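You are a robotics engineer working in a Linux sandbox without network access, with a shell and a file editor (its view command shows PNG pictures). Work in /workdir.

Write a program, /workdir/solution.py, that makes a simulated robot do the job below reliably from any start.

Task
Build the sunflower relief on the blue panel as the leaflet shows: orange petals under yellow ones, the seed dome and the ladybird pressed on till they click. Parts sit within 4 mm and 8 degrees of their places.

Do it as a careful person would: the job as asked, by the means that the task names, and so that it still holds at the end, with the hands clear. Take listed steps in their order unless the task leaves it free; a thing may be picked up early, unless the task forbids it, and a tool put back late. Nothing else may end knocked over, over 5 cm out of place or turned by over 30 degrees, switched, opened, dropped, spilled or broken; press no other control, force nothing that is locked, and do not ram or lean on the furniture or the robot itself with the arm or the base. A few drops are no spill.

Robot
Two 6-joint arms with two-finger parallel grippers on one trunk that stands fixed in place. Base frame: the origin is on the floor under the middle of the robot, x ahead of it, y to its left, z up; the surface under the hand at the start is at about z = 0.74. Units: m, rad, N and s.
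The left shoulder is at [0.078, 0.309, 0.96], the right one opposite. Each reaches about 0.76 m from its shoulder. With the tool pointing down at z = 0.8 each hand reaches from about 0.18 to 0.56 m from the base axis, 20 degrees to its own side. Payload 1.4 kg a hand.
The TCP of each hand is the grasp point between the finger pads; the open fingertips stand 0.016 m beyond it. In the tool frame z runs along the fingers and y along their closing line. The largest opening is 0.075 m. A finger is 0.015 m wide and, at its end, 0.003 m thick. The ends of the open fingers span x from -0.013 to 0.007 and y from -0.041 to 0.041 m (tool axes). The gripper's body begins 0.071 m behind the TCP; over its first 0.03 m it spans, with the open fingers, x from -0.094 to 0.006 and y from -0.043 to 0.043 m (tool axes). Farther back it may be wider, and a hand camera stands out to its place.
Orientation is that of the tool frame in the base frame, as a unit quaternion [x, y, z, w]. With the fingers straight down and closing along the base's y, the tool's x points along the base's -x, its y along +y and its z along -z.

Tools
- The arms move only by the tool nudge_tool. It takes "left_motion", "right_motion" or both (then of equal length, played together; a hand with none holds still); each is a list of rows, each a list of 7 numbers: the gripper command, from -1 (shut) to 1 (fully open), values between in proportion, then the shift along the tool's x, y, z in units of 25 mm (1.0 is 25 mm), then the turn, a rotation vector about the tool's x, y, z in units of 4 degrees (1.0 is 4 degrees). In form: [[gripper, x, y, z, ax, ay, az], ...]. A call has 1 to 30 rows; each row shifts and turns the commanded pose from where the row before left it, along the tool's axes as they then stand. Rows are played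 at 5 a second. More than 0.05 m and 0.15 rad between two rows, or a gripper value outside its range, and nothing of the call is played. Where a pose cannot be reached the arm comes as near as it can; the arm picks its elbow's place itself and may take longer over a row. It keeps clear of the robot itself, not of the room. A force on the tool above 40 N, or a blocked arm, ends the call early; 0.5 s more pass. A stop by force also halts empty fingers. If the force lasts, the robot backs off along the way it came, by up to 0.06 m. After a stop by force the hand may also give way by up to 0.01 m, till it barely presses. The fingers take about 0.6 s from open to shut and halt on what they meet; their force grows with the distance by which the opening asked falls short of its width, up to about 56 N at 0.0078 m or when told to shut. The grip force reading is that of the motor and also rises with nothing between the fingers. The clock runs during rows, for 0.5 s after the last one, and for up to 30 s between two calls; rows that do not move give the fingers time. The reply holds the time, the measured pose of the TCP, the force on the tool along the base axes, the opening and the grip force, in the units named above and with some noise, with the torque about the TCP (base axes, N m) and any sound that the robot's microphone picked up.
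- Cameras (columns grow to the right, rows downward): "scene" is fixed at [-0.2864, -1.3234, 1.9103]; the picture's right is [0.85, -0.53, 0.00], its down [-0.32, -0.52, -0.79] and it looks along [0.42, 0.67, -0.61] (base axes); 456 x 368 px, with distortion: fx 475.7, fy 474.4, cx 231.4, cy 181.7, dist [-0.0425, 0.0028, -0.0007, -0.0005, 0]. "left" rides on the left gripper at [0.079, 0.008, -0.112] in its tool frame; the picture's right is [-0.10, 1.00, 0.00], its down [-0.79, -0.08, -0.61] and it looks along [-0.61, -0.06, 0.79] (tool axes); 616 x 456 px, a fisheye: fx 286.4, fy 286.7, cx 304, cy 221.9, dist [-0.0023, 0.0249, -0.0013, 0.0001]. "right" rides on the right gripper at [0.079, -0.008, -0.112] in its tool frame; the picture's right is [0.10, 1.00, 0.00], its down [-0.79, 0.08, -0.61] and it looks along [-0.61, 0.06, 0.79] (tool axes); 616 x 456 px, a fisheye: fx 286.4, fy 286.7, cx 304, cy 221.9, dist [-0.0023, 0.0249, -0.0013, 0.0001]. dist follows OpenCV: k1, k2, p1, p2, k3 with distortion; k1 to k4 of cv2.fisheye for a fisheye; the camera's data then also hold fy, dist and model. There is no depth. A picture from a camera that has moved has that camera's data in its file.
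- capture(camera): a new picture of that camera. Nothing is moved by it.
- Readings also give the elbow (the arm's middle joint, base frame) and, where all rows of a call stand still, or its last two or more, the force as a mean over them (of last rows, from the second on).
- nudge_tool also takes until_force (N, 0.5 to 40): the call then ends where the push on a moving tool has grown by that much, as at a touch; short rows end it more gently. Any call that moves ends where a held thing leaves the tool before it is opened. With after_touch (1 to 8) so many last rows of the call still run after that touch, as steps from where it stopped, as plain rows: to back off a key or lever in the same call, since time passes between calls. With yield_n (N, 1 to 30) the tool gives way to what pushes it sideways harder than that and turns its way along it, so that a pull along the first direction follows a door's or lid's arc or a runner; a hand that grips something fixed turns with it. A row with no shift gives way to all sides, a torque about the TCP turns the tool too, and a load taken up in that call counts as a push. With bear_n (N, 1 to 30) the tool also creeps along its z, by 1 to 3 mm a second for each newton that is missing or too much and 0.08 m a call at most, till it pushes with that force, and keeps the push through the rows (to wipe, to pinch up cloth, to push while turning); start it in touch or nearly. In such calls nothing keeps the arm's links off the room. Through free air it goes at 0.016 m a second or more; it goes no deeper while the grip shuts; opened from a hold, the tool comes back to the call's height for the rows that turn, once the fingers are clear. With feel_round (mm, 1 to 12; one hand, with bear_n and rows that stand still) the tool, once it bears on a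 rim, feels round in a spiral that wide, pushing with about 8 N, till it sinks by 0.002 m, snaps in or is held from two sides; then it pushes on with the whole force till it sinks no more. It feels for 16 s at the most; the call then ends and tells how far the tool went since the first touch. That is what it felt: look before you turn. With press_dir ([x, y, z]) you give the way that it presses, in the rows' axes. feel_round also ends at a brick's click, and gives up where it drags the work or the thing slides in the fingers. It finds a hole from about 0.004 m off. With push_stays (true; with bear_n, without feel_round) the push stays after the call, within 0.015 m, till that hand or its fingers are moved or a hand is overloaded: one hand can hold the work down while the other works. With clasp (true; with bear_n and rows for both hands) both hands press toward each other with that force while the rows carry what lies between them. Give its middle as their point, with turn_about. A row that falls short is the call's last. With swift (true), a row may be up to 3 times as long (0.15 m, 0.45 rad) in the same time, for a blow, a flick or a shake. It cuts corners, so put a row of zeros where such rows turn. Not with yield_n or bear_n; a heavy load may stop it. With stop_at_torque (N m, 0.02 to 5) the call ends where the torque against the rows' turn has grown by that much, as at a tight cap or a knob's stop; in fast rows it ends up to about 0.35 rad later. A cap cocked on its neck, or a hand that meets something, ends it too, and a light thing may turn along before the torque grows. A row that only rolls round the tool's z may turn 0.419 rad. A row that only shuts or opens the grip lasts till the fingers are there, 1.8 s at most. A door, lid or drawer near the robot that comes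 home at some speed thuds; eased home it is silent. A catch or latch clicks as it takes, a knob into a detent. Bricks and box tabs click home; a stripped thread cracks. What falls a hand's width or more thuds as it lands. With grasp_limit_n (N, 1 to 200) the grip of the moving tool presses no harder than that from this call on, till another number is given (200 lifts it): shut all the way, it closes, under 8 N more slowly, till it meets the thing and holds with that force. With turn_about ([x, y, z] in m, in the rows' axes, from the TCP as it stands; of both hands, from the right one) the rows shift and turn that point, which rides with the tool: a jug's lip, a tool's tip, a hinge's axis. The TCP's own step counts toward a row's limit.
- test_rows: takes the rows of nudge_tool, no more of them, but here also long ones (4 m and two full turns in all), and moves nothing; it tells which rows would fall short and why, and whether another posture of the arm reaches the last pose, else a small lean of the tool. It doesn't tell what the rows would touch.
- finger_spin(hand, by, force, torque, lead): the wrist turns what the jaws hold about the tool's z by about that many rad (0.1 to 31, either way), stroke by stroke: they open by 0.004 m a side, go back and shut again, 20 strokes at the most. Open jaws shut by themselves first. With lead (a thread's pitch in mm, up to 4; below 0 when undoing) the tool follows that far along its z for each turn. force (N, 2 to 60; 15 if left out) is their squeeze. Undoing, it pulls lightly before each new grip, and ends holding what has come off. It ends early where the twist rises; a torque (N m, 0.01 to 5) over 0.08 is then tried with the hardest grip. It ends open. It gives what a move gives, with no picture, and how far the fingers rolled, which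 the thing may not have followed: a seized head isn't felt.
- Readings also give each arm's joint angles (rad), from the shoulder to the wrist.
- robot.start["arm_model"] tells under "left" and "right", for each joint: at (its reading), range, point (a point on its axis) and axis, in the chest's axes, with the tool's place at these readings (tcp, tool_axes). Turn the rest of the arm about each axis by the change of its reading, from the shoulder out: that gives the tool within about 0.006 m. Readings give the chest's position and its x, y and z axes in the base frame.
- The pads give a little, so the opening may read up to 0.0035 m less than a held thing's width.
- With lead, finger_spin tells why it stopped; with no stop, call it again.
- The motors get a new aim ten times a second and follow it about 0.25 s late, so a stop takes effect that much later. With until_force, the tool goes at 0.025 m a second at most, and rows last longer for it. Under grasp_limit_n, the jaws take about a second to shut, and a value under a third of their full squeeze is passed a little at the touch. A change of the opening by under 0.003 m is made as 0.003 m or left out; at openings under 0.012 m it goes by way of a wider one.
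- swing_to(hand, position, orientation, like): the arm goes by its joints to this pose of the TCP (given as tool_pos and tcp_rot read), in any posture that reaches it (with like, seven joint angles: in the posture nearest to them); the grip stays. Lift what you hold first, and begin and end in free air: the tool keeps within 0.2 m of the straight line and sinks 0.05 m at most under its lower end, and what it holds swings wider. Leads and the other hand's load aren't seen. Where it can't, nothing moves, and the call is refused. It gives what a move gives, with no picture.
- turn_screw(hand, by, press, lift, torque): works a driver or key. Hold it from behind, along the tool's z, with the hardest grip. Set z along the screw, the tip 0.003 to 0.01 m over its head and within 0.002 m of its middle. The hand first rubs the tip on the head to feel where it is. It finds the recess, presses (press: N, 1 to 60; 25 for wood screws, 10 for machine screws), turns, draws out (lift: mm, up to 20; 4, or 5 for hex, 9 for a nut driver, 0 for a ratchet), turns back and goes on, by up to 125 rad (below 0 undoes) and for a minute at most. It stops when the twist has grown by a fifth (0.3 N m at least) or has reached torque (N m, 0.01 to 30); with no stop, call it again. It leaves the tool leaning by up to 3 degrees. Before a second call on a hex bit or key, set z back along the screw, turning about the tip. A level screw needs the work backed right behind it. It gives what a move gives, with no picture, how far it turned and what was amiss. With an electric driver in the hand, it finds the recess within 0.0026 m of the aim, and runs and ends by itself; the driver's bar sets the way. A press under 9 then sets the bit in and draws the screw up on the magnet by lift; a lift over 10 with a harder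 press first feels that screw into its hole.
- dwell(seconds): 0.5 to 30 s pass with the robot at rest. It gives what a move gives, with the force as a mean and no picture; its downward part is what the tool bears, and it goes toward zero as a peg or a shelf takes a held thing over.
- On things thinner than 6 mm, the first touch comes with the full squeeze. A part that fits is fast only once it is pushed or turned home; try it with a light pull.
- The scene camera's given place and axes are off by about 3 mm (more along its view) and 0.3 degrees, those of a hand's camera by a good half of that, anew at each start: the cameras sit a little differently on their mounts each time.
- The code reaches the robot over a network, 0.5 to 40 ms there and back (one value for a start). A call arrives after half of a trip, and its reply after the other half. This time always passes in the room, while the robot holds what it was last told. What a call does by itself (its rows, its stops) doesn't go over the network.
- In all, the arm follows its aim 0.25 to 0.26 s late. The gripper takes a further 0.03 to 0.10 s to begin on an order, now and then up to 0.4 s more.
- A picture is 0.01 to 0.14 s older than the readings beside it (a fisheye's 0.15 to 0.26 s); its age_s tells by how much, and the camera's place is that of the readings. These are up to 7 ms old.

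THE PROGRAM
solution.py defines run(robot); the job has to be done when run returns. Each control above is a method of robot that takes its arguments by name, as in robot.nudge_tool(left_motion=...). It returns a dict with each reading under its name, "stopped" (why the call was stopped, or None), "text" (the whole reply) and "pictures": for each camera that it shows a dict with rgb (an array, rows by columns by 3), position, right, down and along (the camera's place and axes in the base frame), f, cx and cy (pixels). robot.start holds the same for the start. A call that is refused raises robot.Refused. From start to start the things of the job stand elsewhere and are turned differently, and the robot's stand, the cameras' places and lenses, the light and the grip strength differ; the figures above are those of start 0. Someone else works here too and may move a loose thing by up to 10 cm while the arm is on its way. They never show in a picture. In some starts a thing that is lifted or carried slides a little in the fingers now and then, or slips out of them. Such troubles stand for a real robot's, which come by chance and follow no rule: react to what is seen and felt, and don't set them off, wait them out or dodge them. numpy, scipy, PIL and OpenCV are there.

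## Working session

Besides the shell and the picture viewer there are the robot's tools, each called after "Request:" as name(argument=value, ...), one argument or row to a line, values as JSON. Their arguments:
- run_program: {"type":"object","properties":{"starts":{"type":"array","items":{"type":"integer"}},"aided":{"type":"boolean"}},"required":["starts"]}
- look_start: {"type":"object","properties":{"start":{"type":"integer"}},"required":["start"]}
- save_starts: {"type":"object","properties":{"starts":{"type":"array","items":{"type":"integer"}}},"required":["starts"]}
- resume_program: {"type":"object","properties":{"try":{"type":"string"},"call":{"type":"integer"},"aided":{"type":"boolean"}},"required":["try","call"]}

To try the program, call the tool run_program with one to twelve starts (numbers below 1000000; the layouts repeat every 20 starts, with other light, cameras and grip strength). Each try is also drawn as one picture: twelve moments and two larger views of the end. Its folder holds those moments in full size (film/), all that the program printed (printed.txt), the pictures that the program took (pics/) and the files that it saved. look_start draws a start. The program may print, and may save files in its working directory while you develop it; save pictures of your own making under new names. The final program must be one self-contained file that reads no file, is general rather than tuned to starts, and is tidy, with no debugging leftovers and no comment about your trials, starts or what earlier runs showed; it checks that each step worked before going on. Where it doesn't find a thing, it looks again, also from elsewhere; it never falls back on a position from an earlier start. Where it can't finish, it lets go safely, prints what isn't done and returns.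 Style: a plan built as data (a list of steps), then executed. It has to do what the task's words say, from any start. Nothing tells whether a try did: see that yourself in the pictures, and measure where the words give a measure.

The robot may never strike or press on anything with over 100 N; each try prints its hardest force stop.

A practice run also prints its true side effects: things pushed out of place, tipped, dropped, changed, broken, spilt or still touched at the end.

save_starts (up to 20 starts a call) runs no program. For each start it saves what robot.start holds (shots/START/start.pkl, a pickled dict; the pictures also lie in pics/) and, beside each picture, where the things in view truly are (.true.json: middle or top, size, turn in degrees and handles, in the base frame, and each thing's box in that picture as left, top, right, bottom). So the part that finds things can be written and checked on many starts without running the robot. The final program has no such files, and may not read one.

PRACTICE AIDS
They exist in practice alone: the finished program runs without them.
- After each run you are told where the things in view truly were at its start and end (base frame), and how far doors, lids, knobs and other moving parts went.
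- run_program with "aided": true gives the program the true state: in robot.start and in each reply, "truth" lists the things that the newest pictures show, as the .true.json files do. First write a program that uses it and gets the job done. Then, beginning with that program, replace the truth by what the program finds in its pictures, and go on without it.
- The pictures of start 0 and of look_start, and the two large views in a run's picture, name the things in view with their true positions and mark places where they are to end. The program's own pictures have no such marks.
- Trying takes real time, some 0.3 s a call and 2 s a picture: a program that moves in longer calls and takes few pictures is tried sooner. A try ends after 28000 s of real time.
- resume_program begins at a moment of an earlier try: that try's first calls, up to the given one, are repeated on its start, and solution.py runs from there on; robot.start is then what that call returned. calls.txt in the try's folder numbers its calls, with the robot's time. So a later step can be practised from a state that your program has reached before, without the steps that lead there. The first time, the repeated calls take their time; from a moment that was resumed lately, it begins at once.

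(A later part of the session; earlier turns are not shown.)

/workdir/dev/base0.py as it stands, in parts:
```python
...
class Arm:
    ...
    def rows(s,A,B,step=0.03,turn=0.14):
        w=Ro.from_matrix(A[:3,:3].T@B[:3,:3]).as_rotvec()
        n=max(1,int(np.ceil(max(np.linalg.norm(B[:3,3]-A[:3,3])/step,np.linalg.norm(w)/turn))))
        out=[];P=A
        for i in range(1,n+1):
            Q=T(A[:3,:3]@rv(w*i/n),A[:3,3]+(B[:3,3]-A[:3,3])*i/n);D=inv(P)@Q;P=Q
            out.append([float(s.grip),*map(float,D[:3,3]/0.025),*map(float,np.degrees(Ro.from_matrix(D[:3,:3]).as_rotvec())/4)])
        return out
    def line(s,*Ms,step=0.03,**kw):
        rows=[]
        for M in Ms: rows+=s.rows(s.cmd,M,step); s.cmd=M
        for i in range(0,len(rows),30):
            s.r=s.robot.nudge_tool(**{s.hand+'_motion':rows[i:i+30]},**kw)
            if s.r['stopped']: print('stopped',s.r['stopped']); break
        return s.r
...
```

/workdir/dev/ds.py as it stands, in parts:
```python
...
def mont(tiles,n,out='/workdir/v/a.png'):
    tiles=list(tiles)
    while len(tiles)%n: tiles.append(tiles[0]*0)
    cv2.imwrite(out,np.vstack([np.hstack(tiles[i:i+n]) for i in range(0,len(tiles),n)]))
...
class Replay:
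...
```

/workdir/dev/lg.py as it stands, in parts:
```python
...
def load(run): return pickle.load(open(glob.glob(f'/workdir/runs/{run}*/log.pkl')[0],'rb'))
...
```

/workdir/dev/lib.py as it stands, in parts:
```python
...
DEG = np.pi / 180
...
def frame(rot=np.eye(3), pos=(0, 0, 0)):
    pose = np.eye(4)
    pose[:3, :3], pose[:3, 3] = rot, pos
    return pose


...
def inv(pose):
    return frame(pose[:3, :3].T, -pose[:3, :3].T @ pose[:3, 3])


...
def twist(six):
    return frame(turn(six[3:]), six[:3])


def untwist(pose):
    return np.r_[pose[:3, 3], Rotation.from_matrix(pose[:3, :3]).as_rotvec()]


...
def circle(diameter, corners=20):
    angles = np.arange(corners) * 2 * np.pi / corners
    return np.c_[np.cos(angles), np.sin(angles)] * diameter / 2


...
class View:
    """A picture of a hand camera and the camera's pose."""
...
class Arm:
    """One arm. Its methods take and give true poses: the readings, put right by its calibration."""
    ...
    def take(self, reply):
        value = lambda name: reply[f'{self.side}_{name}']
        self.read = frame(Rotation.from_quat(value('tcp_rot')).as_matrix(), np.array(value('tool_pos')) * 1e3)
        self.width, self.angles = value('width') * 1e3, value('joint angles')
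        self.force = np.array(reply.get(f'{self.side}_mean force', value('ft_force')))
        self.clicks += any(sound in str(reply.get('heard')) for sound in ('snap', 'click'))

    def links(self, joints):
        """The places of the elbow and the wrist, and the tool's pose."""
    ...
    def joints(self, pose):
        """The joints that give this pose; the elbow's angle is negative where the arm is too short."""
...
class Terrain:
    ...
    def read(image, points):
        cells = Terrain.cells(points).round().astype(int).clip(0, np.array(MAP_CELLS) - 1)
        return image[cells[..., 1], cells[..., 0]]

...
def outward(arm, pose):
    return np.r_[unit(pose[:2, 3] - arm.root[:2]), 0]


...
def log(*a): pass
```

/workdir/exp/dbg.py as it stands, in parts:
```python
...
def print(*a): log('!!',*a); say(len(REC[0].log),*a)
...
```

```bash
cd /workdir && grep -v ' panel ' runs/014_start2/log.txt | cut -c1-120 | awk '$1>=100 && $1<=215'
```

```text
101 hand [-0.2 -0.1  0.   0.6 -2.6  0.3] 0.94 80 40.7
101 miss [-1.  -2.2 10.7] 0.93 677 [ 0.4  1.1 -0.1]
103 hand [-0.2 -0.1 -0.   0.7 -2.   0.1] 0.96 80 40.7
103 miss [-1.1  0.2 11.3] 0.94 705 [0.3 0.1 1.1]
105 hand [-0.2 -0.1 -0.1  0.7 -2.1  0.1] 0.98 82 40.7
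105 miss [-0.7 -0.8 11.5] 0.95 701 [-0.1 -0.4  1.3]
107 hand [-0.1 -0.1 -0.2  0.9 -2.4  0.1] 0.96 81 40.7
107 miss [-1.2 -0.4 11.7] 0.94 710 [ 0.  -0.2  1. ]
109 hand [-0.1 -0.1 -0.   0.9 -2.2  0.1] 0.98 87 40.7
109 miss [-0.7 -2.5  7.7] 0.93 666 [-1.2 -0.9  4. ]
111 hand [-0.1 -0.  -0.   0.9 -1.8 -0.1] 0.95 96 40.7
111 miss [-0.7 -0.4  1.8] 0.91 671 [ 0.9  0.5 -0.1]
118 left [-0.3 -0.6 -0.3  0.4 -1.3 -1. ] 0.98 102
118 == orange petal seat right 4 0.1 0.16 [321.   25.9] [ 512.8 -173.8]
121 down [-1.3  1.1  0.1  0.2 -0.   0.2] [-1.4 -2.6  3.1]
125 hand [-0.2  0.1 -0.1 -0.3 -0.3 -0.4] 0.87 86 29.5
127 hand [-0.  -0.1 -0.2 -0.7 -0.6 -0.3] 0.95 94 29.5
129 hand [-0.1 -0.1 -0.3 -0.9 -0.3 -0.2] 0.96 95 29.5
129 miss [ 0.2 -0.3 21.9] 0.93 1080 [-1.2 -0.   1. ]
131 hand [-0.2 -0.1 -0.4 -0.7 -0.1 -0.1] 0.94 84 29.5
131 miss [ 0.6 -0.4 11.3] 0.94 1116 [-0.5 -0.1  1.1]
133 hand [-0.2 -0.2 -0.2 -0.7  0.6 -0. ] 0.96 82 29.5
133 miss [ 1.6 -0.5  7.1] 0.93 1124 [-3.3 -0.6  1.4]
135 hand [-0.1 -0.1 -0.3 -0.6  0.4 -0.2] 0.95 69 29.5
135 miss [0.1 0.3 0.7] 0.92 1147 [ 1.8  0.6 -0.3]
142 left [-0.  -1.5 -0.3 -0.5  1.  -3.1] 1.0 84
142 == orange petal seat left 30 0.23 0.85 [591.4  96.2] [467.3 -93.5]
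147 down [-0.   0.2 -0.7  0.   0.3  0.4] [-1.9  0.4  3.2]
151 hand [ 0.  -0.1 -0.3 -0.2 -0.1  0. ] 0.86 68 29.4
154 hand [-0.5  0.  -0.7 -0.3  0.4 -0.3] 0.75 56 29.4
154 slid? [-3.7  0.1 -2.5  0.1  1.3 -0.1] 0.81 58
156 hand [-0.  -0.1 -0.5  0.  -0.2 -0.2] 0.7 53 29.4
156 slid? [-0.1 -0.2 -1.  -0.1 -1.1  0. ] 0.83 60
156 miss [-0.3 -1.6 22.5] 0.92 661 [-0.3  0.6  1.1]
158 hand [ 0.4 -0.1 -0.1  0.2 -0.6 -0.4] 0.8 61 29.4
158 miss [ 0.  -0.4 10.4] 0.92 646 [ 1.  -0.8  0.9]
160 hand [ 0.2  0.  -0.2  0.   0.2 -0.5] 0.8 61 29.4
160 miss [0.3 0.8 7.5] 0.91 637 [-1.4  1.3  2.8]
162 hand [ 0.4 -0.1 -0.3  0.  -0.2 -0.3] 0.78 62 29.4
162 miss [0.7 0.7 6.7] 0.91 646 [ 1.2 -1.3  1.8]
164 hand [ 0.3 -0.1 -0.3 -0.1  0.4 -0.2] 0.81 65 29.4
164 miss [0.7 0.6 6.9] 0.9 632 [ 1.6 -2.2  2.2]
167 hand [ 0.4 -0.1 -0.4  0.3  0.  -0.3] 0.83 65 29.4
167 miss [-1.7  2.2 17.8] 0.93 684 [ 0.3 -0.7  0.6]
169 hand [ 0.2 -0.1 -0.2  0.   1.3 -0.2] 0.78 63 29.4
169 miss [ 0.9  0.9 11.4] 0.92 655 [0.1 0.1 0.7]
171 hand [ 0.3 -0.  -0.2  0.   1.  -0.5] 0.81 63 29.4
171 miss [-0.2  0.8 12.4] 0.92 659 [-0.7 -0.1  0.5]
173 hand [ 0.5 -0.2 -0.3  0.   0.5 -0.1] 0.84 64 29.4
173 miss [-1.2 -0.4 13. ] 0.93 658 [-0.9  0.7  1.3]
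175 hand [ 0.1 -0.1 -0.   0.2  1.4 -0.4] 0.77 62 29.4
175 miss [ 0.4 -0.7  7.6] 0.92 638 [ 0.  -0.9  1.7]
177 hand [ 0.2 -0.  -0.1 -0.1  1.5 -0.6] 0.78 61 29.4
177 miss [ 0.2 -0.7  7.7] 0.91 633 [-1.4  0.8  0.8]
179 hand [ 0.2 -0.  -0.1  0.1  1.6 -0.5] 0.73 58 29.4
179 slid? [ 1.3 -0.1  0.6 -0.1  1.5 -0.4] 0.78 64
179 miss [ 0.3 -0.7  7.8] 0.91 635 [ 1.1 -1.4  1.7]
181 hand [ 0.1 -0.1 -0.1  0.2  1.7 -0.3] 0.8 63 29.4
181 miss [ 0.3 -0.8  7.7] 0.91 637 [ 1.7 -2.2  1.9]
184 hand [ 0.6 -0.1 -0.1 -0.   1.1 -0.4] 0.88 65 29.4
184 miss [-0.5 -0.6 14.2] 0.92 663 [ 2.2 -2.7  0.1]
186 hand [ 0.2 -0.1 -0.   0.2  1.8 -0.3] 0.84 68 29.4
186 miss [-0.  -0.8 10.8] 0.92 648 [ 0.4 -0.4  0.4]
188 hand [ 0.5  0.  -0.4 -0.1  0.5 -0.7] 0.73 56 29.4
188 slid? [ 1.  -0.  -0.1  0.   0.6 -0.7] 0.81 65
188 miss [-3.4  0.7 19.6] 0.92 669 [-0.5  0.3  0.9]
190 hand [ 0.  -0.  -0.1  0.1  1.9 -0.6] 0.84 67 29.4
190 miss [ 1.2 -0.4  7.5] 0.91 635 [0.3 0.  0.3]
192 hand [ 0.4 -0.1 -0.2 -0.1  1.1 -0.4] 0.84 63 29.4
192 miss [-1.4  0.1 15.4] 0.93 672 [-1.3  0.8  0.7]
194 hand [ 0.2 -0.1 -0.2  0.   1.5 -0.4] 0.79 63 29.4
194 miss [-2.8  0.3  8.6] 0.92 649 [ 1.3 -2.3  1.1]
196 hand [ 0.2 -0.  -0.1  0.   1.7 -0.5] 0.75 59 29.4
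196 slid? [-3.1  0.2 -2.6  0.1  2.2 -0.4] 0.85 63
196 miss [-4.5  0.5  8.8] 0.92 651 [ 1.4 -2.3  1.9]
198 hand [ 0.3 -0.2 -0.2 -0.2  1.8 -0.1] 0.77 61 29.4
198 miss [-5.1  0.   8.7] 0.91 647 [ 1.9 -2.4  1.8]
199 !! the orange petal does not go on; looking again
203 hand [ 0.3 -0.1 -0.3 -0.1  2.  -0.3] 0.93 79 29.4
210 == orange petal seat right 14 0.55 0.85 [511.4  96.2] [ 467.7 -147.7]
215 down [-0.5 -2.6  1.  -0.3  0.4  0.2] [1.9 2.3 1.9]
```

```bash
cd /workdir && for s in 2 3 5; do echo "--- $s"; grep -E '==|!!|search|touch|pulled' runs/014_start$s/log.txt | cut -c1-120; done
```

```text
--- 2
34 == stem seat right 5 0.14 0.33 [ 579.9 -416. ] [ 378.7 -120.7]
64 == leaf seat right 0 0.01 0.03 [ 364.7 -319.1] [343.1 -70.1]
88 == leaf seat right 8 0.02 0.06 [ 308.3 -404.7] [ 357.3 -169.2]
118 == orange petal seat right 4 0.1 0.16 [321.   25.9] [ 512.8 -173.8]
142 == orange petal seat left 30 0.23 0.85 [591.4  96.2] [467.3 -93.5]
199 !! the orange petal does not go on; looking again
210 == orange petal seat right 14 0.55 0.85 [511.4  96.2] [ 467.7 -147.7]
234 == orange petal relay left 16 0.06 1.54 [473.8 170.6] [336.  32.]
252 == orange petal seat right 5 0.19 0.4 [336.1  31.3] [ 560.1 -147.1]
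295 == orange petal relay left 16 0.09 1.6 [535.3 177.6] [336.  32.]
314 == orange petal seat right 5 0.16 0.39 [336.1  32.5] [514.8 -66.6]
342 == orange petal relay left 17 0.08 2.59 [336.7 301.5] [448. 192.]
359 == orange petal seat left 29 0.2 1.24 [450.3 192.3] [468.6 -93. ]
423 !! the orange petal is not on its peg; looking again
429 search orange petal
431 search orange petal
433 search orange petal
435 search orange petal
437 search orange petal
441 search orange petal
444 search orange petal
447 search orange petal
449 search orange petal
451 search orange petal
454 search orange petal
457 search orange petal
459 search orange petal
461 search orange petal
463 search orange petal
465 search orange petal
467 search orange petal
469 search orange petal
471 search orange petal
473 search orange petal
473 == orange petal drag left -68 0.42 0.44 [714.  159.7] [614.  159.7]
479 touch [ 4.2 -1.   0.7] [-5.5  1.5  2.1]
480 pulled [ 3.1 -0.6 -8.1] [ 3.4 -0.4 -1.1]
483 == orange petal drag left -67 1.06 0.44 [714.5 159.4] [574.5 159.4]
487 touch [ 3.8 -1.1  1.4] [-1.9  0.5  1.2]
488 pulled [ 2.8  2.3 -7.7] [ 3.  -0.4 -1.3]
491 == orange petal drag left -77 1.64 0.44 [715.  159.5] [575.  159.5]
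495 touch [ 3.4 -0.4  1. ] [-4.6  0.9  2. ]
496 pulled [ 2.8  0.7 -7.6] [ 2.8 -0.6 -1.2]
499 == orange petal drag left -76 2.09 0.45 [715.2 159.7] [575.2 159.7]
503 touch [ 4.2 -0.6  1.1] [-8.3  1.2  1.9]
504 pulled [ 4.3  0.2 -7.9] [ 2.4  0.  -0.6]
507 == orange petal drag left -59 2.5 0.45 [715.5 159.8] [575.5 159.8]
511 touch [ 3.1 -0.6  0.2] [-4.8  0.9  1.9]
512 pulled [ 4.1  2.  -8.2] [ 2.9 -0.6 -1.4]
515 == orange petal drag left -68 2.94 0.45 [715.7 159.9] [635.7 159.9]
519 touch [2.5 0.2 1. ] [-0.  -0.3  1.1]
520 pulled [ 3.8  1.3 -7.7] [ 3.4 -0.5 -1.1]
523 == orange petal drag left -71 3.24 0.44 [715.9 159.9] [579.  189.1]
527 touch [3.3 0.  2.3] [-1.1  0.3  1.3]
528 pulled [ 6.4 -1.6 -0.6] [ 2.8 -0.8 -1.2]
531 == orange petal seat left 31 0.27 2.32 [588.4 163.2] [468.8 -93.5]
592 !! the orange petal does not go on; looking again
605 search orange petal
607 search orange petal
609 search orange petal
611 search orange petal
613 search orange petal
617 search orange petal
620 search orange petal
622 search orange petal
626 search orange petal
628 search orange petal
630 search orange petal
632 search orange petal
634 search orange petal
636 search orange petal
638 search orange petal
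640 search orange petal
642 search orange petal
644 search orange petal
646 search orange petal
648 search orange petal
648 == orange petal seat right 13 0.19 1.24 [353.1  31.4] [468.6 -93.5]
706 !! the orange petal does not go on; looking again
719 search orange petal
721 search orange petal
723 search orange petal
725 search orange petal
727 search orange petal
729 search orange petal
733 search orange petal
735 search orange petal
738 search orange petal
742 search orange petal
744 search orange petal
746 search orange petal
748 search orange petal
750 search orange petal
753 search orange petal
755 search orange petal
757 search orange petal
759 search orange petal
761 search orange petal
763 search orange petal
764 !! Not done: 2 x orange petal, 6 x yellow petal, 1 x seed ring, 1 x seed dome, 1 x ladybird
--- 3
34 == stem seat right 0 0.01 0.04 [ 332.3 -245.8] [323.4 -95.5]
67 == leaf seat right 0 0.06 0.02 [ 275.8 -361.2] [289.9 -43.2]
97 == leaf seat right 8 0.09 0.05 [ 508.9 -280.1] [ 298.4 -142.9]
125 == orange petal seat right 0 0.05 0.18 [339.   56.9] [460.4 -49.9]
153 == orange petal seat left 29 0.14 0.31 [514.8 152.5] [413.3 -72.9]
185 == orange petal relay left 24 0.01 1.32 [418.7 304.2] [336.  64.]
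201 == orange petal seat right 0 0.12 0.18 [337.1  63.7] [ 502.3 -132.1]
234 == orange petal relay left 16 0.02 1.34 [290.4 202.5] [368.  64.]
251 == orange petal seat right 4 0.14 0.19 [369.5  66.1] [505.5 -79.2]
281 == orange petal relay left 16 0.06 1.21 [325.1 276.1] [352.  80.]
298 == orange petal seat right 12 0.13 0.07 [353.4  81.9] [ 411.  -126.1]
332 == orange petal drag left -66 0.24 0.5 [615.1 327.8] [665.1 241.2]
337 touch [ 2.4 -0.1  0.7] [-0.6 -0.1  1.9]
338 pulled [ 0.1  1.8 -3.3] [-3.4  0.5  0.8]
341 == orange petal drag left -67 0.6 0.5 [615.7 328.5] [665.7 241.9]
343 !! the orange petal is not where it was seen; looking again
348 == orange petal drag left -66 0.24 0.45 [635.4 308.9] [665.4 256.9]
352 touch [3.2 1.1 0.6] [-1.3 -0.4  2. ]
353 pulled [3.3 0.4 1. ] [-6.6  0.9  1.9]
356 == orange petal drag left -67 0.6 0.45 [635.4 308. ] [665.4 256. ]
358 !! the orange petal is not where it was seen; looking again
362 == orange petal drag left -66 0.24 0.37 [656.8 281.1] [656.8 241.1]
366 touch [3.1 0.2 0.8] [-0.7  0.4  1.5]
367 pulled [6.3 1.6 0.8] [-3.2  0.8  1.1]
370 == orange petal drag left -67 0.6 0.37 [656.9 280. ] [656.9 240. ]
372 !! the orange petal is not where it was seen; looking again
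376 == orange petal relay left 30 1.11 1.76 [659.8 263.6] [384.  64.]
393 == orange petal seat right 13 0.19 0.35 [386.8  63. ] [ 455.2 -154.8]
419 == yellow petal seat left 29 0.14 0.31 [573.7 241.8] [434.4 -54.3]
449 == yellow petal seat right 6 0.35 0.86 [486.3  62.6] [ 511.2 -104.6]
473 == yellow petal relay left 16 0.0 1.13 [403.6 224.3] [288.  80.]
490 == yellow petal seat right 8 0.09 0.02 [288.3  80.2] [405.5 -98.5]
522 == yellow petal relay left 16 0.0 1.11 [382.7 135. ] [272.  64.]
539 == yellow petal seat right 8 0.01 0.03 [272.   67.1] [ 429.1 -145.8]
571 == yellow petal relay left 24 0.04 1.29 [280.3 136.8] [352.  80.]
588 == yellow petal seat right 12 0.09 0.15 [353.   80.3] [ 481.9 -148.7]
629 !! Not done: 1 x yellow petal, 1 x seed ring, 1 x seed dome, 1 x ladybird
--- 5
34 == stem seat right 1 0.07 0.08 [ 264.4 -380.2] [ 304.2 -229.3]
72 == leaf seat right 8 0.03 0.07 [ 304.  -531.7] [ 281.7 -278.3]
100 == leaf seat right 1 0.08 0.1 [ 276.6 -461.6] [ 268.3 -179.1]
126 == orange petal seat right 12 0.08 0.14 [246.4 -37. ] [ 437.9 -283. ]
156 == orange petal seat right 13 0.17 0.78 [453.3   1. ] [ 438.1 -177.1]
164 !! the orange petal can not be seated in this hold; looking again
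175 == orange petal seat right 13 0.15 0.31 [447.9   2.7] [ 392.3 -255.5]
197 == orange petal seat right 13 0.29 0.34 [402.  112.8] [ 392.7 -202.2]
225 == orange petal relay right 1 0.11 1.42 [253.8  50.6] [ 320. -528.]
241 == orange petal seat right 0 0.0 0.36 [ 318.6 -528.6] [ 439.  -175.3]
273 == orange petal relay left 26 0.14 1.61 [241.1 207.1] [240.   0.]
292 == orange petal seat right 5 0.15 0.31 [240.    4.1] [ 484.9 -202.6]
320 == orange petal drag left -70 1.37 3.04 [552.  201.9] [532.4 205.8]
326 touch [ 1.2  1.2 -0.1] [-2.   0.7  2.1]
327 pulled [ 5.9 -0.4  0.7] [ 2.4 -0.6 -0.7]
332 !! Not done: 1 x orange petal, 6 x yellow petal, 1 x seed ring, 1 x seed dome, 1 x ladybird
```

```bash
cd /workdir && grep -v ' panel ' runs/014_start2/log.txt | cut -c1-120 | awk '$1>=359 && $1<=424' | grep -v hand; cd dev; (python rp.py 014_start2 & python rp.py 014_start3; wait); python - <<'E'
import pickle,numpy as np
st,L=pickle.load(open('/workdir/runs/014_start2/log.pkl','rb'))
for i in (157,159,161,163,174,176,178,180,189,193):
    print(i,[(t['name'][:6],t['centre'],t['yaw'],t.get('tilt')) for t in L[i][2]['truth'] if 'panel' in t['name'] or ('orange' in t['name'] and abs(t['centre'][0]-.467)<.02 and abs(t['centre'][1]+.095)<.02)])
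E
```

```text
359 == orange petal seat left 29 0.2 1.24 [450.3 192.3] [468.6 -93. ]
363 down [-0.6  0.7 -0.4  0.  -0.1  0. ] [-0.8 -0.4  4.7]
371 miss [ 0.5 -2.8 20.8] 0.94 708 [ 1.6 -1.4  0.4]
373 miss [0.2 1.2 9.4] 0.9 705 [ 1.7 -1.7 -0.6]
375 miss [0.9 1.9 9.5] 0.89 699 [ 1.4 -1.8 -0. ]
377 miss [-0.6  0.9 13.8] 0.92 711 [ 2.8 -2.8  0.2]
379 slid? [ 0.   0.   1.1 -0.3  1.7 -0.2] 0.71 61
379 miss [-0.8  0.3  8.4] 0.89 705 [ 2.2 -2.7  0.5]
381 miss [-3.9  0.4  9.4] 0.91 723 [-4.2  3.8  0. ]
383 miss [-5.1  0.5  8.9] 0.91 731 [ 2.2 -2.3  1.4]
385 slid? [ 0.1 -0.2  0.5 -0.1  0.7  0.3] 0.79 63
385 miss [-5.6  0.5  9.1] 0.9 725 [ 3.7 -3.8  0.9]
388 miss [ 5.6 -3.  10.6] 0.9 680 [ 2.1 -2.2 -0.4]
390 slid? [-3.7  0.1 -2.4 -0.4  3.6  0.7] 0.79 66
390 miss [ 0.5 -1.5 11.5] 0.91 701 [ 4.2 -4.  -1.5]
392 miss [-3.6  0.4 19.6] 0.92 722 [-2.1  2.2 -0.1]
394 slid? [-1.4 -0.  -0.6 -0.4  2.3  0.5] 0.81 68
394 miss [-1.  -0.7 10.4] 0.91 708 [ 3.  -2.7 -0.4]
396 slid? [ 0.4 -0.   0.6 -0.2 -0.2 -0.2] 0.76 64
396 miss [ 1.1 -0.6 12.8] 0.91 706 [-3.4  3.2 -0.1]
398 slid? [ 0.8  0.   1.3 -0.  -0.1 -0.3] 0.85 66
398 miss [-1.7  1.5  8.3] 0.92 720 [-3.4  3.5  0.7]
400 slid? [ 0.9 -0.1  0.4  0.  -1.4 -0. ] 0.78 65
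400 miss [-4.4  1.   8.1] 0.9 717 [ 3.9 -3.9  0.6]
403 miss [-2.8  1.4  8.7] 0.92 725 [-1.8  2.2  0.1]
406 miss [ 4.3 -0.1 15. ] 0.93 723 [ 0.3 -0.8 -0.5]
408 miss [ 5.  -0.7 10. ] 0.9 692 [ 2.5 -2.5 -0.4]
410 miss [ 6.3 -1.6 14.1] 0.9 691 [-1.8  2.  -0. ]
412 slid? [-1.7  0.1 -1.3 -0.4  2.6  0.2] 0.76 61
412 miss [ 7.6 -2.8 16.6] 0.92 709 [-0.5  0.5  0.6]
414 slid? [ 0.4 -0.2  1.7 -0.3  6.8  0.1] 0.81 77
414 miss [ 8.3 -2.9  9.1] 0.9 674 [ 3.3 -4.5  1.1]
416 miss [30.1 -8.   5.3] 0.91 709 [ 1.4 -1.9 -0.4]
423 left [0. 0. 0. 0. 0. 0.] 0.0 0
423 !! the orange petal is not on its peg; looking again
157 [('blue r', [0.466, -0.124, 0.763], -91.0, 0), ('orange', [0.472, -0.097, 0.767], 149.0, 0)]
159 [('blue r', [0.466, -0.124, 0.763], -91.0, 0), ('orange', [0.471, -0.098, 0.763], 150.0, 1)]
161 [('blue r', [0.466, -0.124, 0.763], -91.0, 0), ('orange', [0.47, -0.098, 0.763], 150.0, 1)]
163 [('blue r', [0.466, -0.124, 0.763], -91.0, 0), ('orange', [0.47, -0.098, 0.763], 150.0, 2)]
174 [('blue r', [0.466, -0.124, 0.763], -91.0, 0), ('orange', [0.472, -0.097, 0.763], 150.0, 1)]
176 [('blue r', [0.466, -0.124, 0.763], -91.0, 0), ('orange', [0.472, -0.097, 0.764], 150.0, 1)]
178 [('blue r', [0.466, -0.124, 0.763], -91.0, 0), ('orange', [0.472, -0.097, 0.764], 150.0, 0)]
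180 [('blue r', [0.466, -0.124, 0.763], -91.0, 0), ('orange', [0.472, -0.097, 0.764], 150.0, 1)]
189 [('blue r', [0.466, -0.124, 0.763], -91.0, 0), ('orange', [0.471, -0.097, 0.763], 150.0, 1)]
193 [('blue r', [0.466, -0.124, 0.763], -91.0, 0), ('orange', [0.474, -0.1, 0.764], 150.0, 2)]
```

```bash
cd /workdir/dev && cat > fr.py <<'E'
from ds import *
import glob
def track(run):
    p=glob.glob(f'/workdir/runs/{run}/log.pkl')[0]; R=Replay(p); arms={s:Arm(R,s) for s in ('right','left')}; out=[]
    for i,(n,k,r) in enumerate(R.log):
        if n=='swing_to': a=arms[k['hand']]; a.aim=frame(Rotation.from_quat(k['orientation']).as_matrix(),np.array(k['position'])*1e3); a.take(r)
        if n!='nudge_tool': continue
        side='left' if 'left_motion' in k else 'right'; a=arms[side]; rows=np.array(k[side+'_motion']); Q=[a.joints(a.aim)]; q0=a.joints(a.read)
        for w in rows: a.aim=a.aim@twist(np.r_[w[1:4]*25,w[4:]*4*DEG]); Q.append(a.joints(a.aim))
        a.take(r); rest=0
        while rest<len(rows) and abs(rows[-1-rest,1:]).max()<1e-9: rest+=1
        out.append(dict(i=i,side=side,Q=np.array(Q),q0=q0,q=a.joints(a.read),rest=rest,f=a.force,z=a.read[2,3],w=a.width,t=r['time'],ang=np.array(a.angles)[[0,1,3,4,5,6]],pos=a.read[:3,3]))
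    return out
if __name__=='__main__':
    np.set_printoptions(precision=1,suppress=True,linewidth=200)
    T=track(sys.argv[1])
    for d in T:
        if int(sys.argv[2])<=d['i']<=int(sys.argv[3]):
            Q=d['Q']; last=Q[-1]-Q[max(0,len(Q)-1-d['rest']-1)]
            print(d['i'],len(Q)-1,'lastrow',last*1e3,'moved',(d['q']-d['q0'])*1e3,'lag',(Q[-1]-d['q'])*1e3,d['q'][1:3].round(2),d['f'])
E
python fr.py 014_start2 152 182; python fr.py 014_start2 96 112;
```

```text
152 4 lastrow [  0.   11.8  19.1 -30.9  -0.    0. ] moved [ -2.7  67.4 -90.4  24.2   2.5  -0. ] lag [ -1.9   3.7   9.1 -11.1  -2.8   1.7] [0.9 0.9] [-0.1  0.3  0.8]
154 8 lastrow [-0.   4.2  4.3 -8.5  0.  -0. ] moved [ -3.1  55.4 -10.8 -38.6  -1.   -4.4] lag [ -0.8   3.2  12.  -13.4  -3.   -4.8] [1.  0.9] [-0.3  0.6  1.1]
156 6 lastrow [ 0.   4.6  3.6 -8.2  0.   0. ] moved [ -1.4  17.   21.  -41.9  -2.4   0.8] lag [ -3.6  -2.   21.  -20.9   6.7  -9.4] [1.  0.9] [ 1.  -0.8  0.9]
158 7 lastrow [-1.2  1.4  5.7 -9.4  4.  -1.7] moved [ -7.8  -1.6  24.5 -33.2  20.3 -15.3] lag [ -0.6   4.6  19.9 -25.4   2.6  -0.9] [1.  0.9] [-1.4  1.3  2.8]
160 26 lastrow [ -0.2 -10.2  19.9  -9.7   0.1  -0.1] moved [  2.2  11.7 -28.2  30.3  -1.6  -0.4] lag [  0.1   6.2  17.  -24.5  -2.4  -2.7] [1.  0.9] [ 1.2 -1.3  1.8]
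162 26 lastrow [ -0.3 -20.3  39.7 -19.4   0.1  -0.3] moved [  0.5 -10.7  27.5 -28.8   0.3  -2. ] lag [  1.   10.2   5.4 -12.8  -3.4   3.8] [1.  0.9] [ 1.6 -2.2  2.2]
164 4 lastrow [  2.   10.7 -25.1  24.7  -6.1  -0.3] moved [  1.    4.6 -12.   14.4  -1.    4.2] lag [ 2.1 16.3 -7.8 -2.5 -8.5 -0.7] [1.  0.9] [-3.8  3.8  1. ]
165 9 lastrow [ 0.   4.2  4.3 -8.5 -0.   0. ] moved [  5.4   0.9 -55.3  60.5 -17.3   8.2] lag [ 1.7  3.1  0.2  2.7 -3.9  0. ] [1.  0.9] [ 0.3 -0.7  0.6]
167 5 lastrow [ 0.   4.6  3.6 -8.2  0.   0. ] moved [ -1.2   2.3  24.9 -22.    4.3   1.1] lag [  2.6  -1.1  10.9 -12.3   3.7   0.4] [1.  0.9] [0.1 0.1 0.7]
169 6 lastrow [ 0.   4.4  3.9 -8.3  0.   0. ] moved [  2.9   8.  -23.1  20.5  -4.2   0.9] lag [ 3.2 10.4 -9.3  6.3  1.2 -1.2] [1.  0.9] [-0.7 -0.1  0.5]
171 6 lastrow [ 0.   4.4  3.8 -8.3 -0.  -0. ] moved [  1.8   6.9 -19.2  16.8   0.6  -4.9] lag [  1.4   3.6  12.7 -14.    4.6  -1.6] [1.  0.9] [-0.9  0.7  1.3]
173 6 lastrow [ 0.   4.5  3.7 -8.2  0.   0. ] moved [  0.5  -1.9  30.7 -32.8  -3.3   2.4] lag [ -0.   -4.9  11.8 -11.1   9.7   1.8] [1.  0.9] [ 0.  -0.9  1.7]
175 5 lastrow [ -1.3   9.7 -13.2   8.    3.9  -0.4] moved [ -2.5   4.4 -11.5  12.3   5.5  -1.9] lag [-0.1 10.  -2.9 -7.5 12.   2.9] [1.  0.9] [-1.4  0.8  0.8]
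177 26 lastrow [ -0.1 -10.8  21.1 -10.3   0.1  -0.1] moved [ -1.3   9.3 -21.4  20.7   3.   -1.6] lag [  1.1   1.   17.1 -26.4   7.2   1.1] [1.  0.8] [ 1.1 -1.4  1.7]
179 26 lastrow [ -0.3 -21.9  43.  -21.    0.1  -0.2] moved [-0.6  2.6 -5.7  4.9  3.7  0.3] lag [  0.9   0.3  19.  -27.8   4.9   1.2] [1.1 0.8] [ 1.7 -2.2  1.9]
181 4 lastrow [ 0.1  3.2 -7.5  6.8 -0.3  3.7] moved [-0.  -0.7  1.3 -0.6  0.  -0. ] lag [  1.    4.1  10.2 -20.4   4.6   4.9] [1.  0.8] [ 0.9 -1.   1.4]
182 9 lastrow [ 0.   3.9  4.7 -8.6  0.   0. ] moved [  0.5  -2.2 -26.8  30.8  -2.7   5.7] lag [  1.1 -10.3   9.6  -7.3   0.9   0.8] [1.  0.8] [ 2.2 -2.7  0.1]
97 8 lastrow [ -0.    7.3   3.4 -10.8   0.   -0. ] moved [-18.8  52.2  30.1 -88.7  30.7 -21.6] lag [-5.5  3.4 -1.9 -1.8  8.1 -2.9] [0.5 1.8] [-0.2 -0.2  1.3]
99 6 lastrow [  0.    7.7   3.  -10.7   0.    0. ] moved [ -5.9  26.1  11.4 -32.8  11.1   1.1] lag [-4.6  1.8 -2.  -4.   5.  -1.9] [0.5 1.8] [ 0.4  1.1 -0.1]
101 6 lastrow [  0.    7.7   3.  -10.7   0.    0. ] moved [-1.  -1.9 -1.2 -5.1  1.2  3.3] lag [-5.5  4.2 -2.1  0.4  4.1 -2.5] [0.5 1.8] [0.3 0.1 1.1]
103 6 lastrow [ -0.    7.7   3.  -10.6   0.   -0. ] moved [ 3.7  0.5 -1.   5.  -4.1  3.5] lag [-2.4  7.7 -4.4  0.6 -2.2 -2.8] [0.5 1.8] [-0.1 -0.4  1.3]
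105 6 lastrow [  0.    7.7   3.  -10.6   0.    0. ] moved [ 3.  -0.9 -0.9  1.  -1.9 -2.6] lag [-2.6 11.3 -5.1  0.6 -3.9 -1.7] [0.5 1.8] [ 0.  -0.2  1. ]
107 7 lastrow [-0.5  5.9  0.4 -4.7  0.  -0.8] moved [-1.9 12.7  2.4 -6.1  0.7  0.6] lag [ -2.6  22.1  -5.4 -12.3  -4.5  -5.4] [0.5 1.8] [-1.2 -0.9  4. ]
109 26 lastrow [-5.5 -3.2  5.5 -2.  -0.  -5.5] moved [ -0.2  18.4  -1.3 -17.8  -1.9  -3. ] lag [-1.5  6.1 -4.9  4.4 -5.8 -0.5] [0.6 1.8] [ 0.9  0.5 -0.1]
111 7 lastrow [ 1.   4.8  0.9 -5.1 -1.8  0. ] moved [  4.7   3.9   3.6  -9.5 -10.   -0.8] lag [-2.  21.4 -4.7 -6.7 -3.   0.3] [0.6 1.8] [-1.6 -0.8  2.9]
112 3 lastrow [  2.  -21.4   4.7   6.7   3.   -0.3] moved [ 1.6 -2.6  3.  -3.  -1.1  1.7] lag [-1.6  2.6 -3.   3.   1.1 -1.7] [0.6 1.8] [ 0.9  0.5 -0.3]
```

```bash
cd /workdir/dev && cat > fr2.py <<'E'
from fr import *
def plot(pts,xr,yr,title):
    im=np.full((300,300,3),255,np.uint8); cv2.line(im,(150,0),(150,300),(200,)*3); cv2.line(im,(0,150),(300,150),(200,)*3)
    for g in (-20,-10,10,20): cv2.line(im,(0,int(150-g/yr*150)),(300,int(150-g/yr*150)),(230,)*3)
    for x,y,c in pts: cv2.circle(im,(int(150+np.clip(x/xr,-.98,.98)*150),int(150-np.clip(y/yr,-.98,.98)*150)),2,c,-1)
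    cv2.putText(im,title,(3,14),0,.5,(0,0,0)); return im
tiles=[]
for run,side in (('014_start2','right'),('014_start2','left'),('014_start3','right'),('014_start3','left')):
    T=[d for d in track(run) if d['side']==side and d['rest']>=2 and len(d['Q'])-1>d['rest'] and d['z']>765 and abs(d['f'][2])<1.6]
    for j in range(6):
        pts=[]
        for d in T:
            q=d['Q'][:,j]; run_=q[-1]-q[:-1]; dq=np.diff(q); s=np.sign(dq[abs(dq)>1e-5][-1]) if (abs(dq)>1e-5).any() else 0
            k=len(dq)-1
            while k>=0 and dq[k]*s>=-1e-5: k-=1
            final=q[-1]-q[k+1]
            e=np.clip((d['q'][2]-.6)/1.5,0,1)
            pts.append((final*1e3,(q[-1]-d['q'][j])*1e3,(int(255*e),0,int(255*(1-e)))))
        tiles.append(plot(pts,80,30,f'{run[4:]} {side} j{j}'))
mont(tiles,6)
E
python fr2.py
```

```text
(no output)
```

View /workdir/v/a.png

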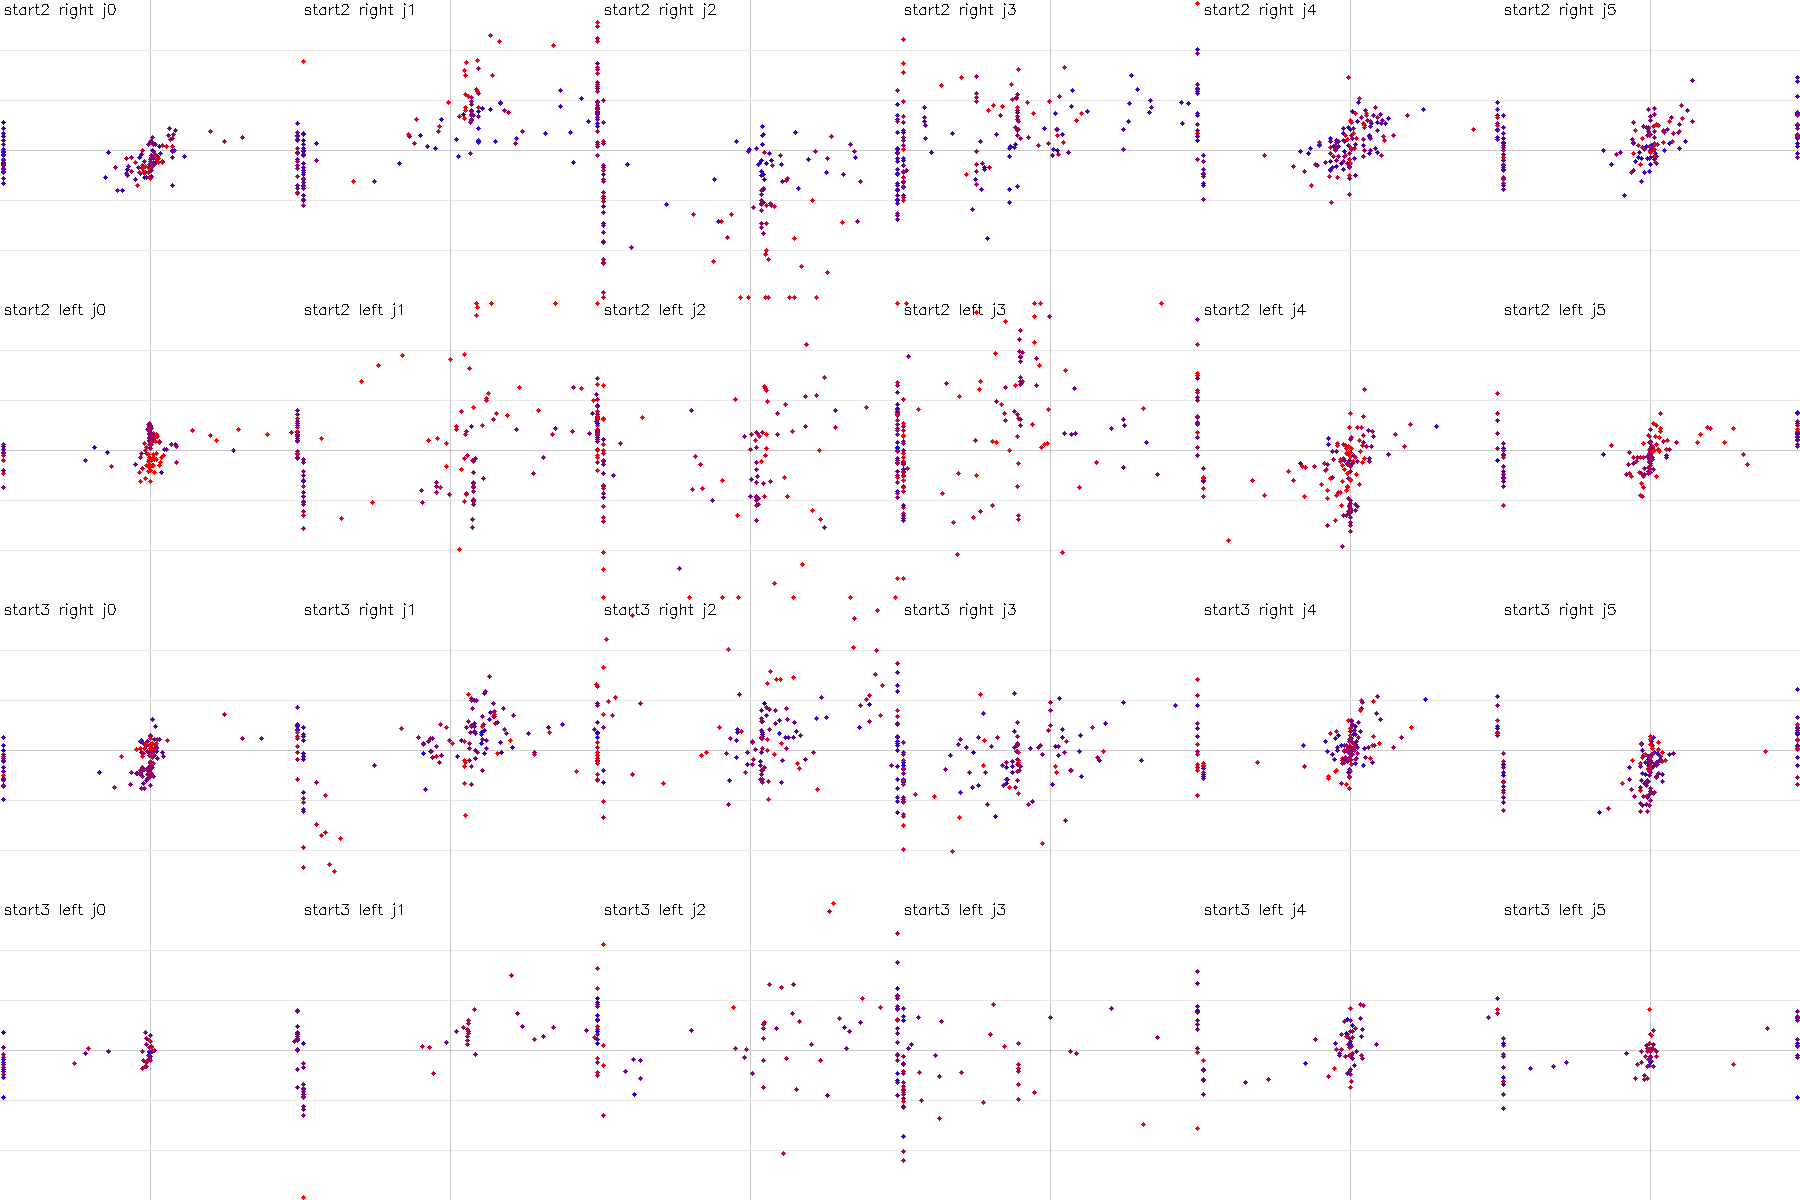

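```bash
cd /workdir/dev && cat > fr3.py <<'E'
from fr import *
np.set_printoptions(precision=1,suppress=True,linewidth=200)
run=sys.argv[1]; p=glob.glob(f'/workdir/runs/{run}/log.pkl')[0]; R=Replay(p); arms={s:Arm(R,s) for s in ('right','left')}
def six(T): u=untwist(T); return np.r_[u[:3],u[3:]*1e3]
for d in track(run):
    if not int(sys.argv[2])<=d['i']<=int(sys.argv[3]): continue
    a=arms[d['side']]; aim=a.links(d['Q'][-1])[2]; read=a.links(d['q'])[2]; n,k,r=R.log[d['i']+1]; later=''
    out=outward(a,read); B=np.c_[out,np.cross([0,0,1],out),[0,0,1]]
    if n=='capture': later=((View(r['pictures'][d['side']]).cam@inv(a.lens_as_read))[:3,3]-read[:3,3])@B
    first=a.links(d['Q'][0])[2]; prev=a.links(d['q0'])[2]
    print(d['i'],len(d['Q'])-1,d['rest'],'aim moved',(aim-first)[:3,3]@B,'moved',(read-prev)[:3,3]@B,'lag',(aim-read)[:3,3]@B,'later',later,'q-ang',((d['q']*[-1,1,1,1,1,1]-d['ang'])*1e3)[1:4],'f',d['f']@B)
E
python fr3.py 014_start2 152 182;python fr3.py 014_start2 369 398; python fr3.py 014_start2 96 112
```

```text
152 4 2 aim moved [ 11.7  -0.  -10.1] moved [12.4 -1.3 -8.5] lag [-0.7 -1.4 -4.1] later [ 0.2  0.3 -0.1] q-ang [  -0.4 -239.8   -1.7] f [-0.3  0.1  0.8]
154 8 2 aim moved [  3.3  -1.9 -23.7] moved [  3.7  -2.2 -23.3] lag [-1.1 -1.1 -4.5] later [ 0.1  0.5 -0.2] q-ang [   0.9 -243.6    3.8] f [-0.6  0.2  1.1]
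156 6 2 aim moved [ -0.2  -1.3 -11.8] moved [  0.1  -1.1 -12.5] lag [-1.5 -1.3 -3.8] later [ 0.5  0.5 -0.1] q-ang [  -0.1 -239.6   -0.1] f [1.3 0.2 0.9]
158 7 3 aim moved [ 0.1 -0.3 -6.7] moved [ 0.1 -1.7 -3.9] lag [-1.5  0.1 -6.6] later [ 0.   0.7 -0.1] q-ang [   0.3 -241.1    1.6] f [-1.9 -0.1  2.8]
160 26 3 aim moved [ 0.5  0.4 -0.2] moved [-0.  1. -0.] lag [-1.  -0.4 -6.8] later [ 0.3  0.5 -0.2] q-ang [   1.  -243.2    3. ] f [ 1.8 -0.1  1.8]
162 26 3 aim moved [-0.   0.9  0.1] moved [-0.3  0.3 -0.5] lag [-0.7  0.2 -6.2] later [ 0.3  0.2 -0.1] q-ang [  -0.7 -240.7    0.2] f [ 2.7 -0.4  2.2]
164 4 3 aim moved [0.5 0.1 0. ] moved [-0.3  0.6  0.1] lag [ 0.1 -0.3 -6.3] later  q-ang [  -1.1 -236.7   -3.5] f [-5.3 -0.   1. ]
165 9 2 aim moved [ 2.   1.1 16.2] moved [ 3.3  0.5 12. ] lag [-1.2  0.3 -2. ] later [ 0.1  0.6 -0.3] q-ang [  -0.2 -240.1    0.1] f [ 0.7 -0.2  0.6]
167 5 2 aim moved [-2.4  1.9 -7.2] moved [-3.1  0.1 -7.4] lag [-0.5  2.1 -1.9] later [0.5 0.7 0.1] q-ang [   0.1 -239.1   -1. ] f [-0.   0.1  0.7]
169 6 2 aim moved [ 1.3  0.8 -0. ] moved [1.1 1.  1.3] lag [-0.3  2.  -3.2] later [0.3 0.3 0. ] q-ang [  -0.9 -241.2    0.5] f [-0.4 -0.6  0.5]
171 6 2 aim moved [-0.1  0.5 -0.7] moved [0.9 0.9 1. ] lag [-1.4  1.5 -4.9] later [ 0.5  0.6 -0.2] q-ang [  -0.1 -237.4   -0.7] f [-1.1 -0.1  1.3]
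173 6 2 aim moved [-0.7  0.  -1.3] moved [-1.7 -0.1 -6.1] lag [-0.4  1.7 -0.1] later [ 0.2  0.5 -0.1] q-ang [   1.  -241.7    1.5] f [ 0.7 -0.6  1.7]
175 5 3 aim moved [ 1.1 -0.2 -3.4] moved [-0.  -0.6  0.3] lag [ 0.8  2.1 -3.8] later [ 0.5  0.6 -0.1] q-ang [   0.4 -241.2    1.9] f [-1.5 -0.4  0.8]
177 26 3 aim moved [-0.  -0.5  0.1] moved [ 0.3 -0.3  0.1] lag [ 0.5  1.9 -3.8] later [ 0.5  0.5 -0. ] q-ang [  -1.3 -238.6   -0.5] f [ 1.8 -0.2  1.7]
179 26 3 aim moved [ 0.1 -0.2 -0.1] moved [ 0.1  0.3 -0. ] lag [ 0.4  1.4 -3.9] later [ 0.6  0.2 -0. ] q-ang [  -1.7 -237.2   -4.6] f [ 2.8 -0.4  1.9]
181 4 3 aim moved [0.2 0.1 0.1] moved [-0.1  0.   0. ] lag [ 0.7  1.5 -3.8] later  q-ang [  -2.4 -235.9   -5.2] f [ 1.3 -0.   1.4]
182 9 2 aim moved [ 1.3 -0.6 14.3] moved [1.5 0.1 7.3] lag [0.5 0.8 3.2] later [0.4 0.7 0. ] q-ang [   0.4 -241.7    1.6] f [ 3.5 -0.4  0.1]
369 8 2 aim moved [  2.1  -3.7 -22.3] moved [  0.5  -3.5 -22.2] lag [ 1.2 -4.6 -0.9] later [0.2 0.8 0.1] q-ang [   1.3 -241.8    1.5] f [2.1 0.1 0.4]
371 6 2 aim moved [  0.9  -1.9 -10.3] moved [  0.7  -3.5 -11.7] lag [ 1.4 -3.   0.5] later [ 0.4  0.8 -0.4] q-ang [   1.1 -242.5    4.3] f [ 2.4  0.  -0.6]
373 6 2 aim moved [0.4 1.4 0.7] moved [-0.8  1.3 -1.4] lag [ 2.6 -2.9  2.7] later [ 0.3  0.5 -0. ] q-ang [   0.9 -243.2    1.7] f [ 2.3 -0.3 -0. ]
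375 7 2 aim moved [0.7 2.3 1. ] moved [2.6 1.8 6.3] lag [ 0.6 -2.4 -2.6] later [ 0.5  0.8 -0.2] q-ang [  -2.  -237.7   -2.8] f [4.  0.  0.2]
377 6 2 aim moved [-0.1  1.  -1.7] moved [-1.1  1.1 -7.3] lag [ 1.6 -2.5  3. ] later [0.2 0.3 0.1] q-ang [   3.8 -245.6    4. ] f [ 3.5 -0.3  0.5]
379 5 3 aim moved [ 0.7  0.2 -3.5] moved [3.  0.3 0.9] lag [-0.7 -2.5 -1.4] later [ 0.3  0.5 -0.1] q-ang [  -1.2 -234.9   -1.7] f [-5.6 -0.2  0. ]
381 26 3 aim moved [ 0.  -0.1 -0.4] moved [1.6 0.3 0.1] lag [-2.3 -2.9 -1.9] later [ 0.4  0.6 -0.4] q-ang [  -5.2 -233.2   -4.2] f [ 3.2 -0.1  1.4]
383 27 3 aim moved [0.  0.1 0.1] moved [ 0.1 -0.  -0.1] lag [-2.4 -2.7 -1.7] later [ 0.4  0.3 -0.3] q-ang [  -0.  -239.     0.1] f [ 5.3 -0.1  0.9]
385 4 3 aim moved [-0.3 -0.6  0. ] moved [-0.1  0.1  0. ] lag [-2.6 -3.4 -1.7] later  q-ang [  -0.8 -237.4   -0.7] f [ 3.4 -0.2  0.8]
386 8 2 aim moved [-3.7  0.1 12.9] moved [-10.3  -0.7   3. ] lag [ 4.  -2.6  8.2] later [0.7 0.3 0.1] q-ang [  -1.3 -238.5    0.2] f [ 3.1 -0.1 -0.4]
388 7 2 aim moved [ 6.3 -0.7  0.3] moved [ 6.6 -0.2  0.9] lag [ 3.7 -3.1  7.6] later [0.  0.5 0.2] q-ang [   2.1 -244.1    2. ] f [ 5.8  0.1 -1.5]
390 6 2 aim moved [ 0.8 -0.2 -0.1] moved [ 3.1 -2.   8.8] lag [ 1.3 -1.3 -1.3] later [0.6 0.7 0.2] q-ang [  -0.8 -237.7   -1.2] f [-3.   0.1 -0.1]
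392 5 2 aim moved [-1.3 -0.4 -3.5] moved [ -4.1   0.  -10. ] lag [ 4.1 -1.8  5.3] later [0.1 0.5 0.1] q-ang [   0.7 -242.     0.1] f [ 4.1  0.2 -0.4]
394 6 2 aim moved [-1.6 -0.1  0.2] moved [0.2 1.5 2.7] lag [ 2.3 -3.4  2.8] later [ 0.2  0.6 -0. ] q-ang [   0.  -242.    -0.2] f [-4.7 -0.1 -0.1]
396 8 3 aim moved [ 1.3  0.5 -8.6] moved [ 4.2 -0.4 -4.4] lag [-0.7 -2.4 -1.4] later [0.6 0.6 0.3] q-ang [   7.9 -256.8   10.9] f [-4.9  0.1  0.7]
398 29 3 aim moved [1.6 0.3 0.1] moved [-0.2 -0.2 -0.9] lag [ 1.2 -1.9 -0.4] later [0.6 0.4 0. ] q-ang [   0.2 -240.    -0.9] f [5.5 0.  0.6]
97 8 2 aim moved [  0.2  -1.4 -24. ] moved [  1.6  -1.1 -23.9] lag [ 0.6 -0.4 -1. ] later [-0.7  1.   0.2] q-ang [   0.  -240.    -1.8] f [-0.3 -0.1  1.3]
99 6 2 aim moved [ -0.6  -0.3 -10.2] moved [ -1.5  -0.2 -10.8] lag [ 1.5 -0.5 -0.4] later [-0.8  0.8  0.1] q-ang [   0.2 -240.6   -0.6] f [ 0.8  0.8 -0.1]
101 6 2 aim moved [ 0.5 -0.5  0. ] moved [1.9 0.1 0.7] lag [ 0.  -1.2 -1.1] later [-0.8  0.9 -0.3] q-ang [   0.3 -239.8    1.3] f [ 0.3 -0.   1.1]
103 6 2 aim moved [-0.6  0.5 -0.3] moved [-1.   0.5  0.2] lag [ 0.4 -1.1 -1.5] later [-0.7  0.9 -0.4] q-ang [   0.8 -240.8    0.3] f [-0.3 -0.3  1.3]
105 6 2 aim moved [ 0.1  0.3 -0.4] moved [0.4 0.7 0.5] lag [ 0.  -1.6 -2.4] later [-0.7  0.7 -0.1] q-ang [  -0.1 -239.7    0.4] f [-0.1 -0.2  1. ]
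107 7 3 aim moved [-0.5 -0.7 -7.8] moved [-1.9 -0.7 -4.4] lag [ 1.4 -1.5 -5.9] later [-0.8  1.  -0.2] q-ang [  -0.4 -241.3    1.2] f [-1.5 -0.3  4. ]
109 26 3 aim moved [ 0.  -0.2 -0.5] moved [ 1.5 -0.3 -5.6] lag [-0.1 -1.5 -0.8] later [-0.5  0.8 -0.2] q-ang [  -1.1 -240.6    2.5] f [ 1.   0.1 -0.1]
111 7 3 aim moved [-0.2  0.1 -6.6] moved [ 0.3 -0.1 -1.6] lag [-0.5 -1.2 -5.8] later  q-ang [  -0.1 -241.     2. ] f [-1.8 -0.1  2.9]
112 3 2 aim moved [0.5 1.2 5.8] moved [-0.1  0.4  0.3] lag [ 0.1 -0.4 -0.3] later  q-ang [  -1.8 -239.    -0. ] f [ 1.   0.1 -0.3]
```

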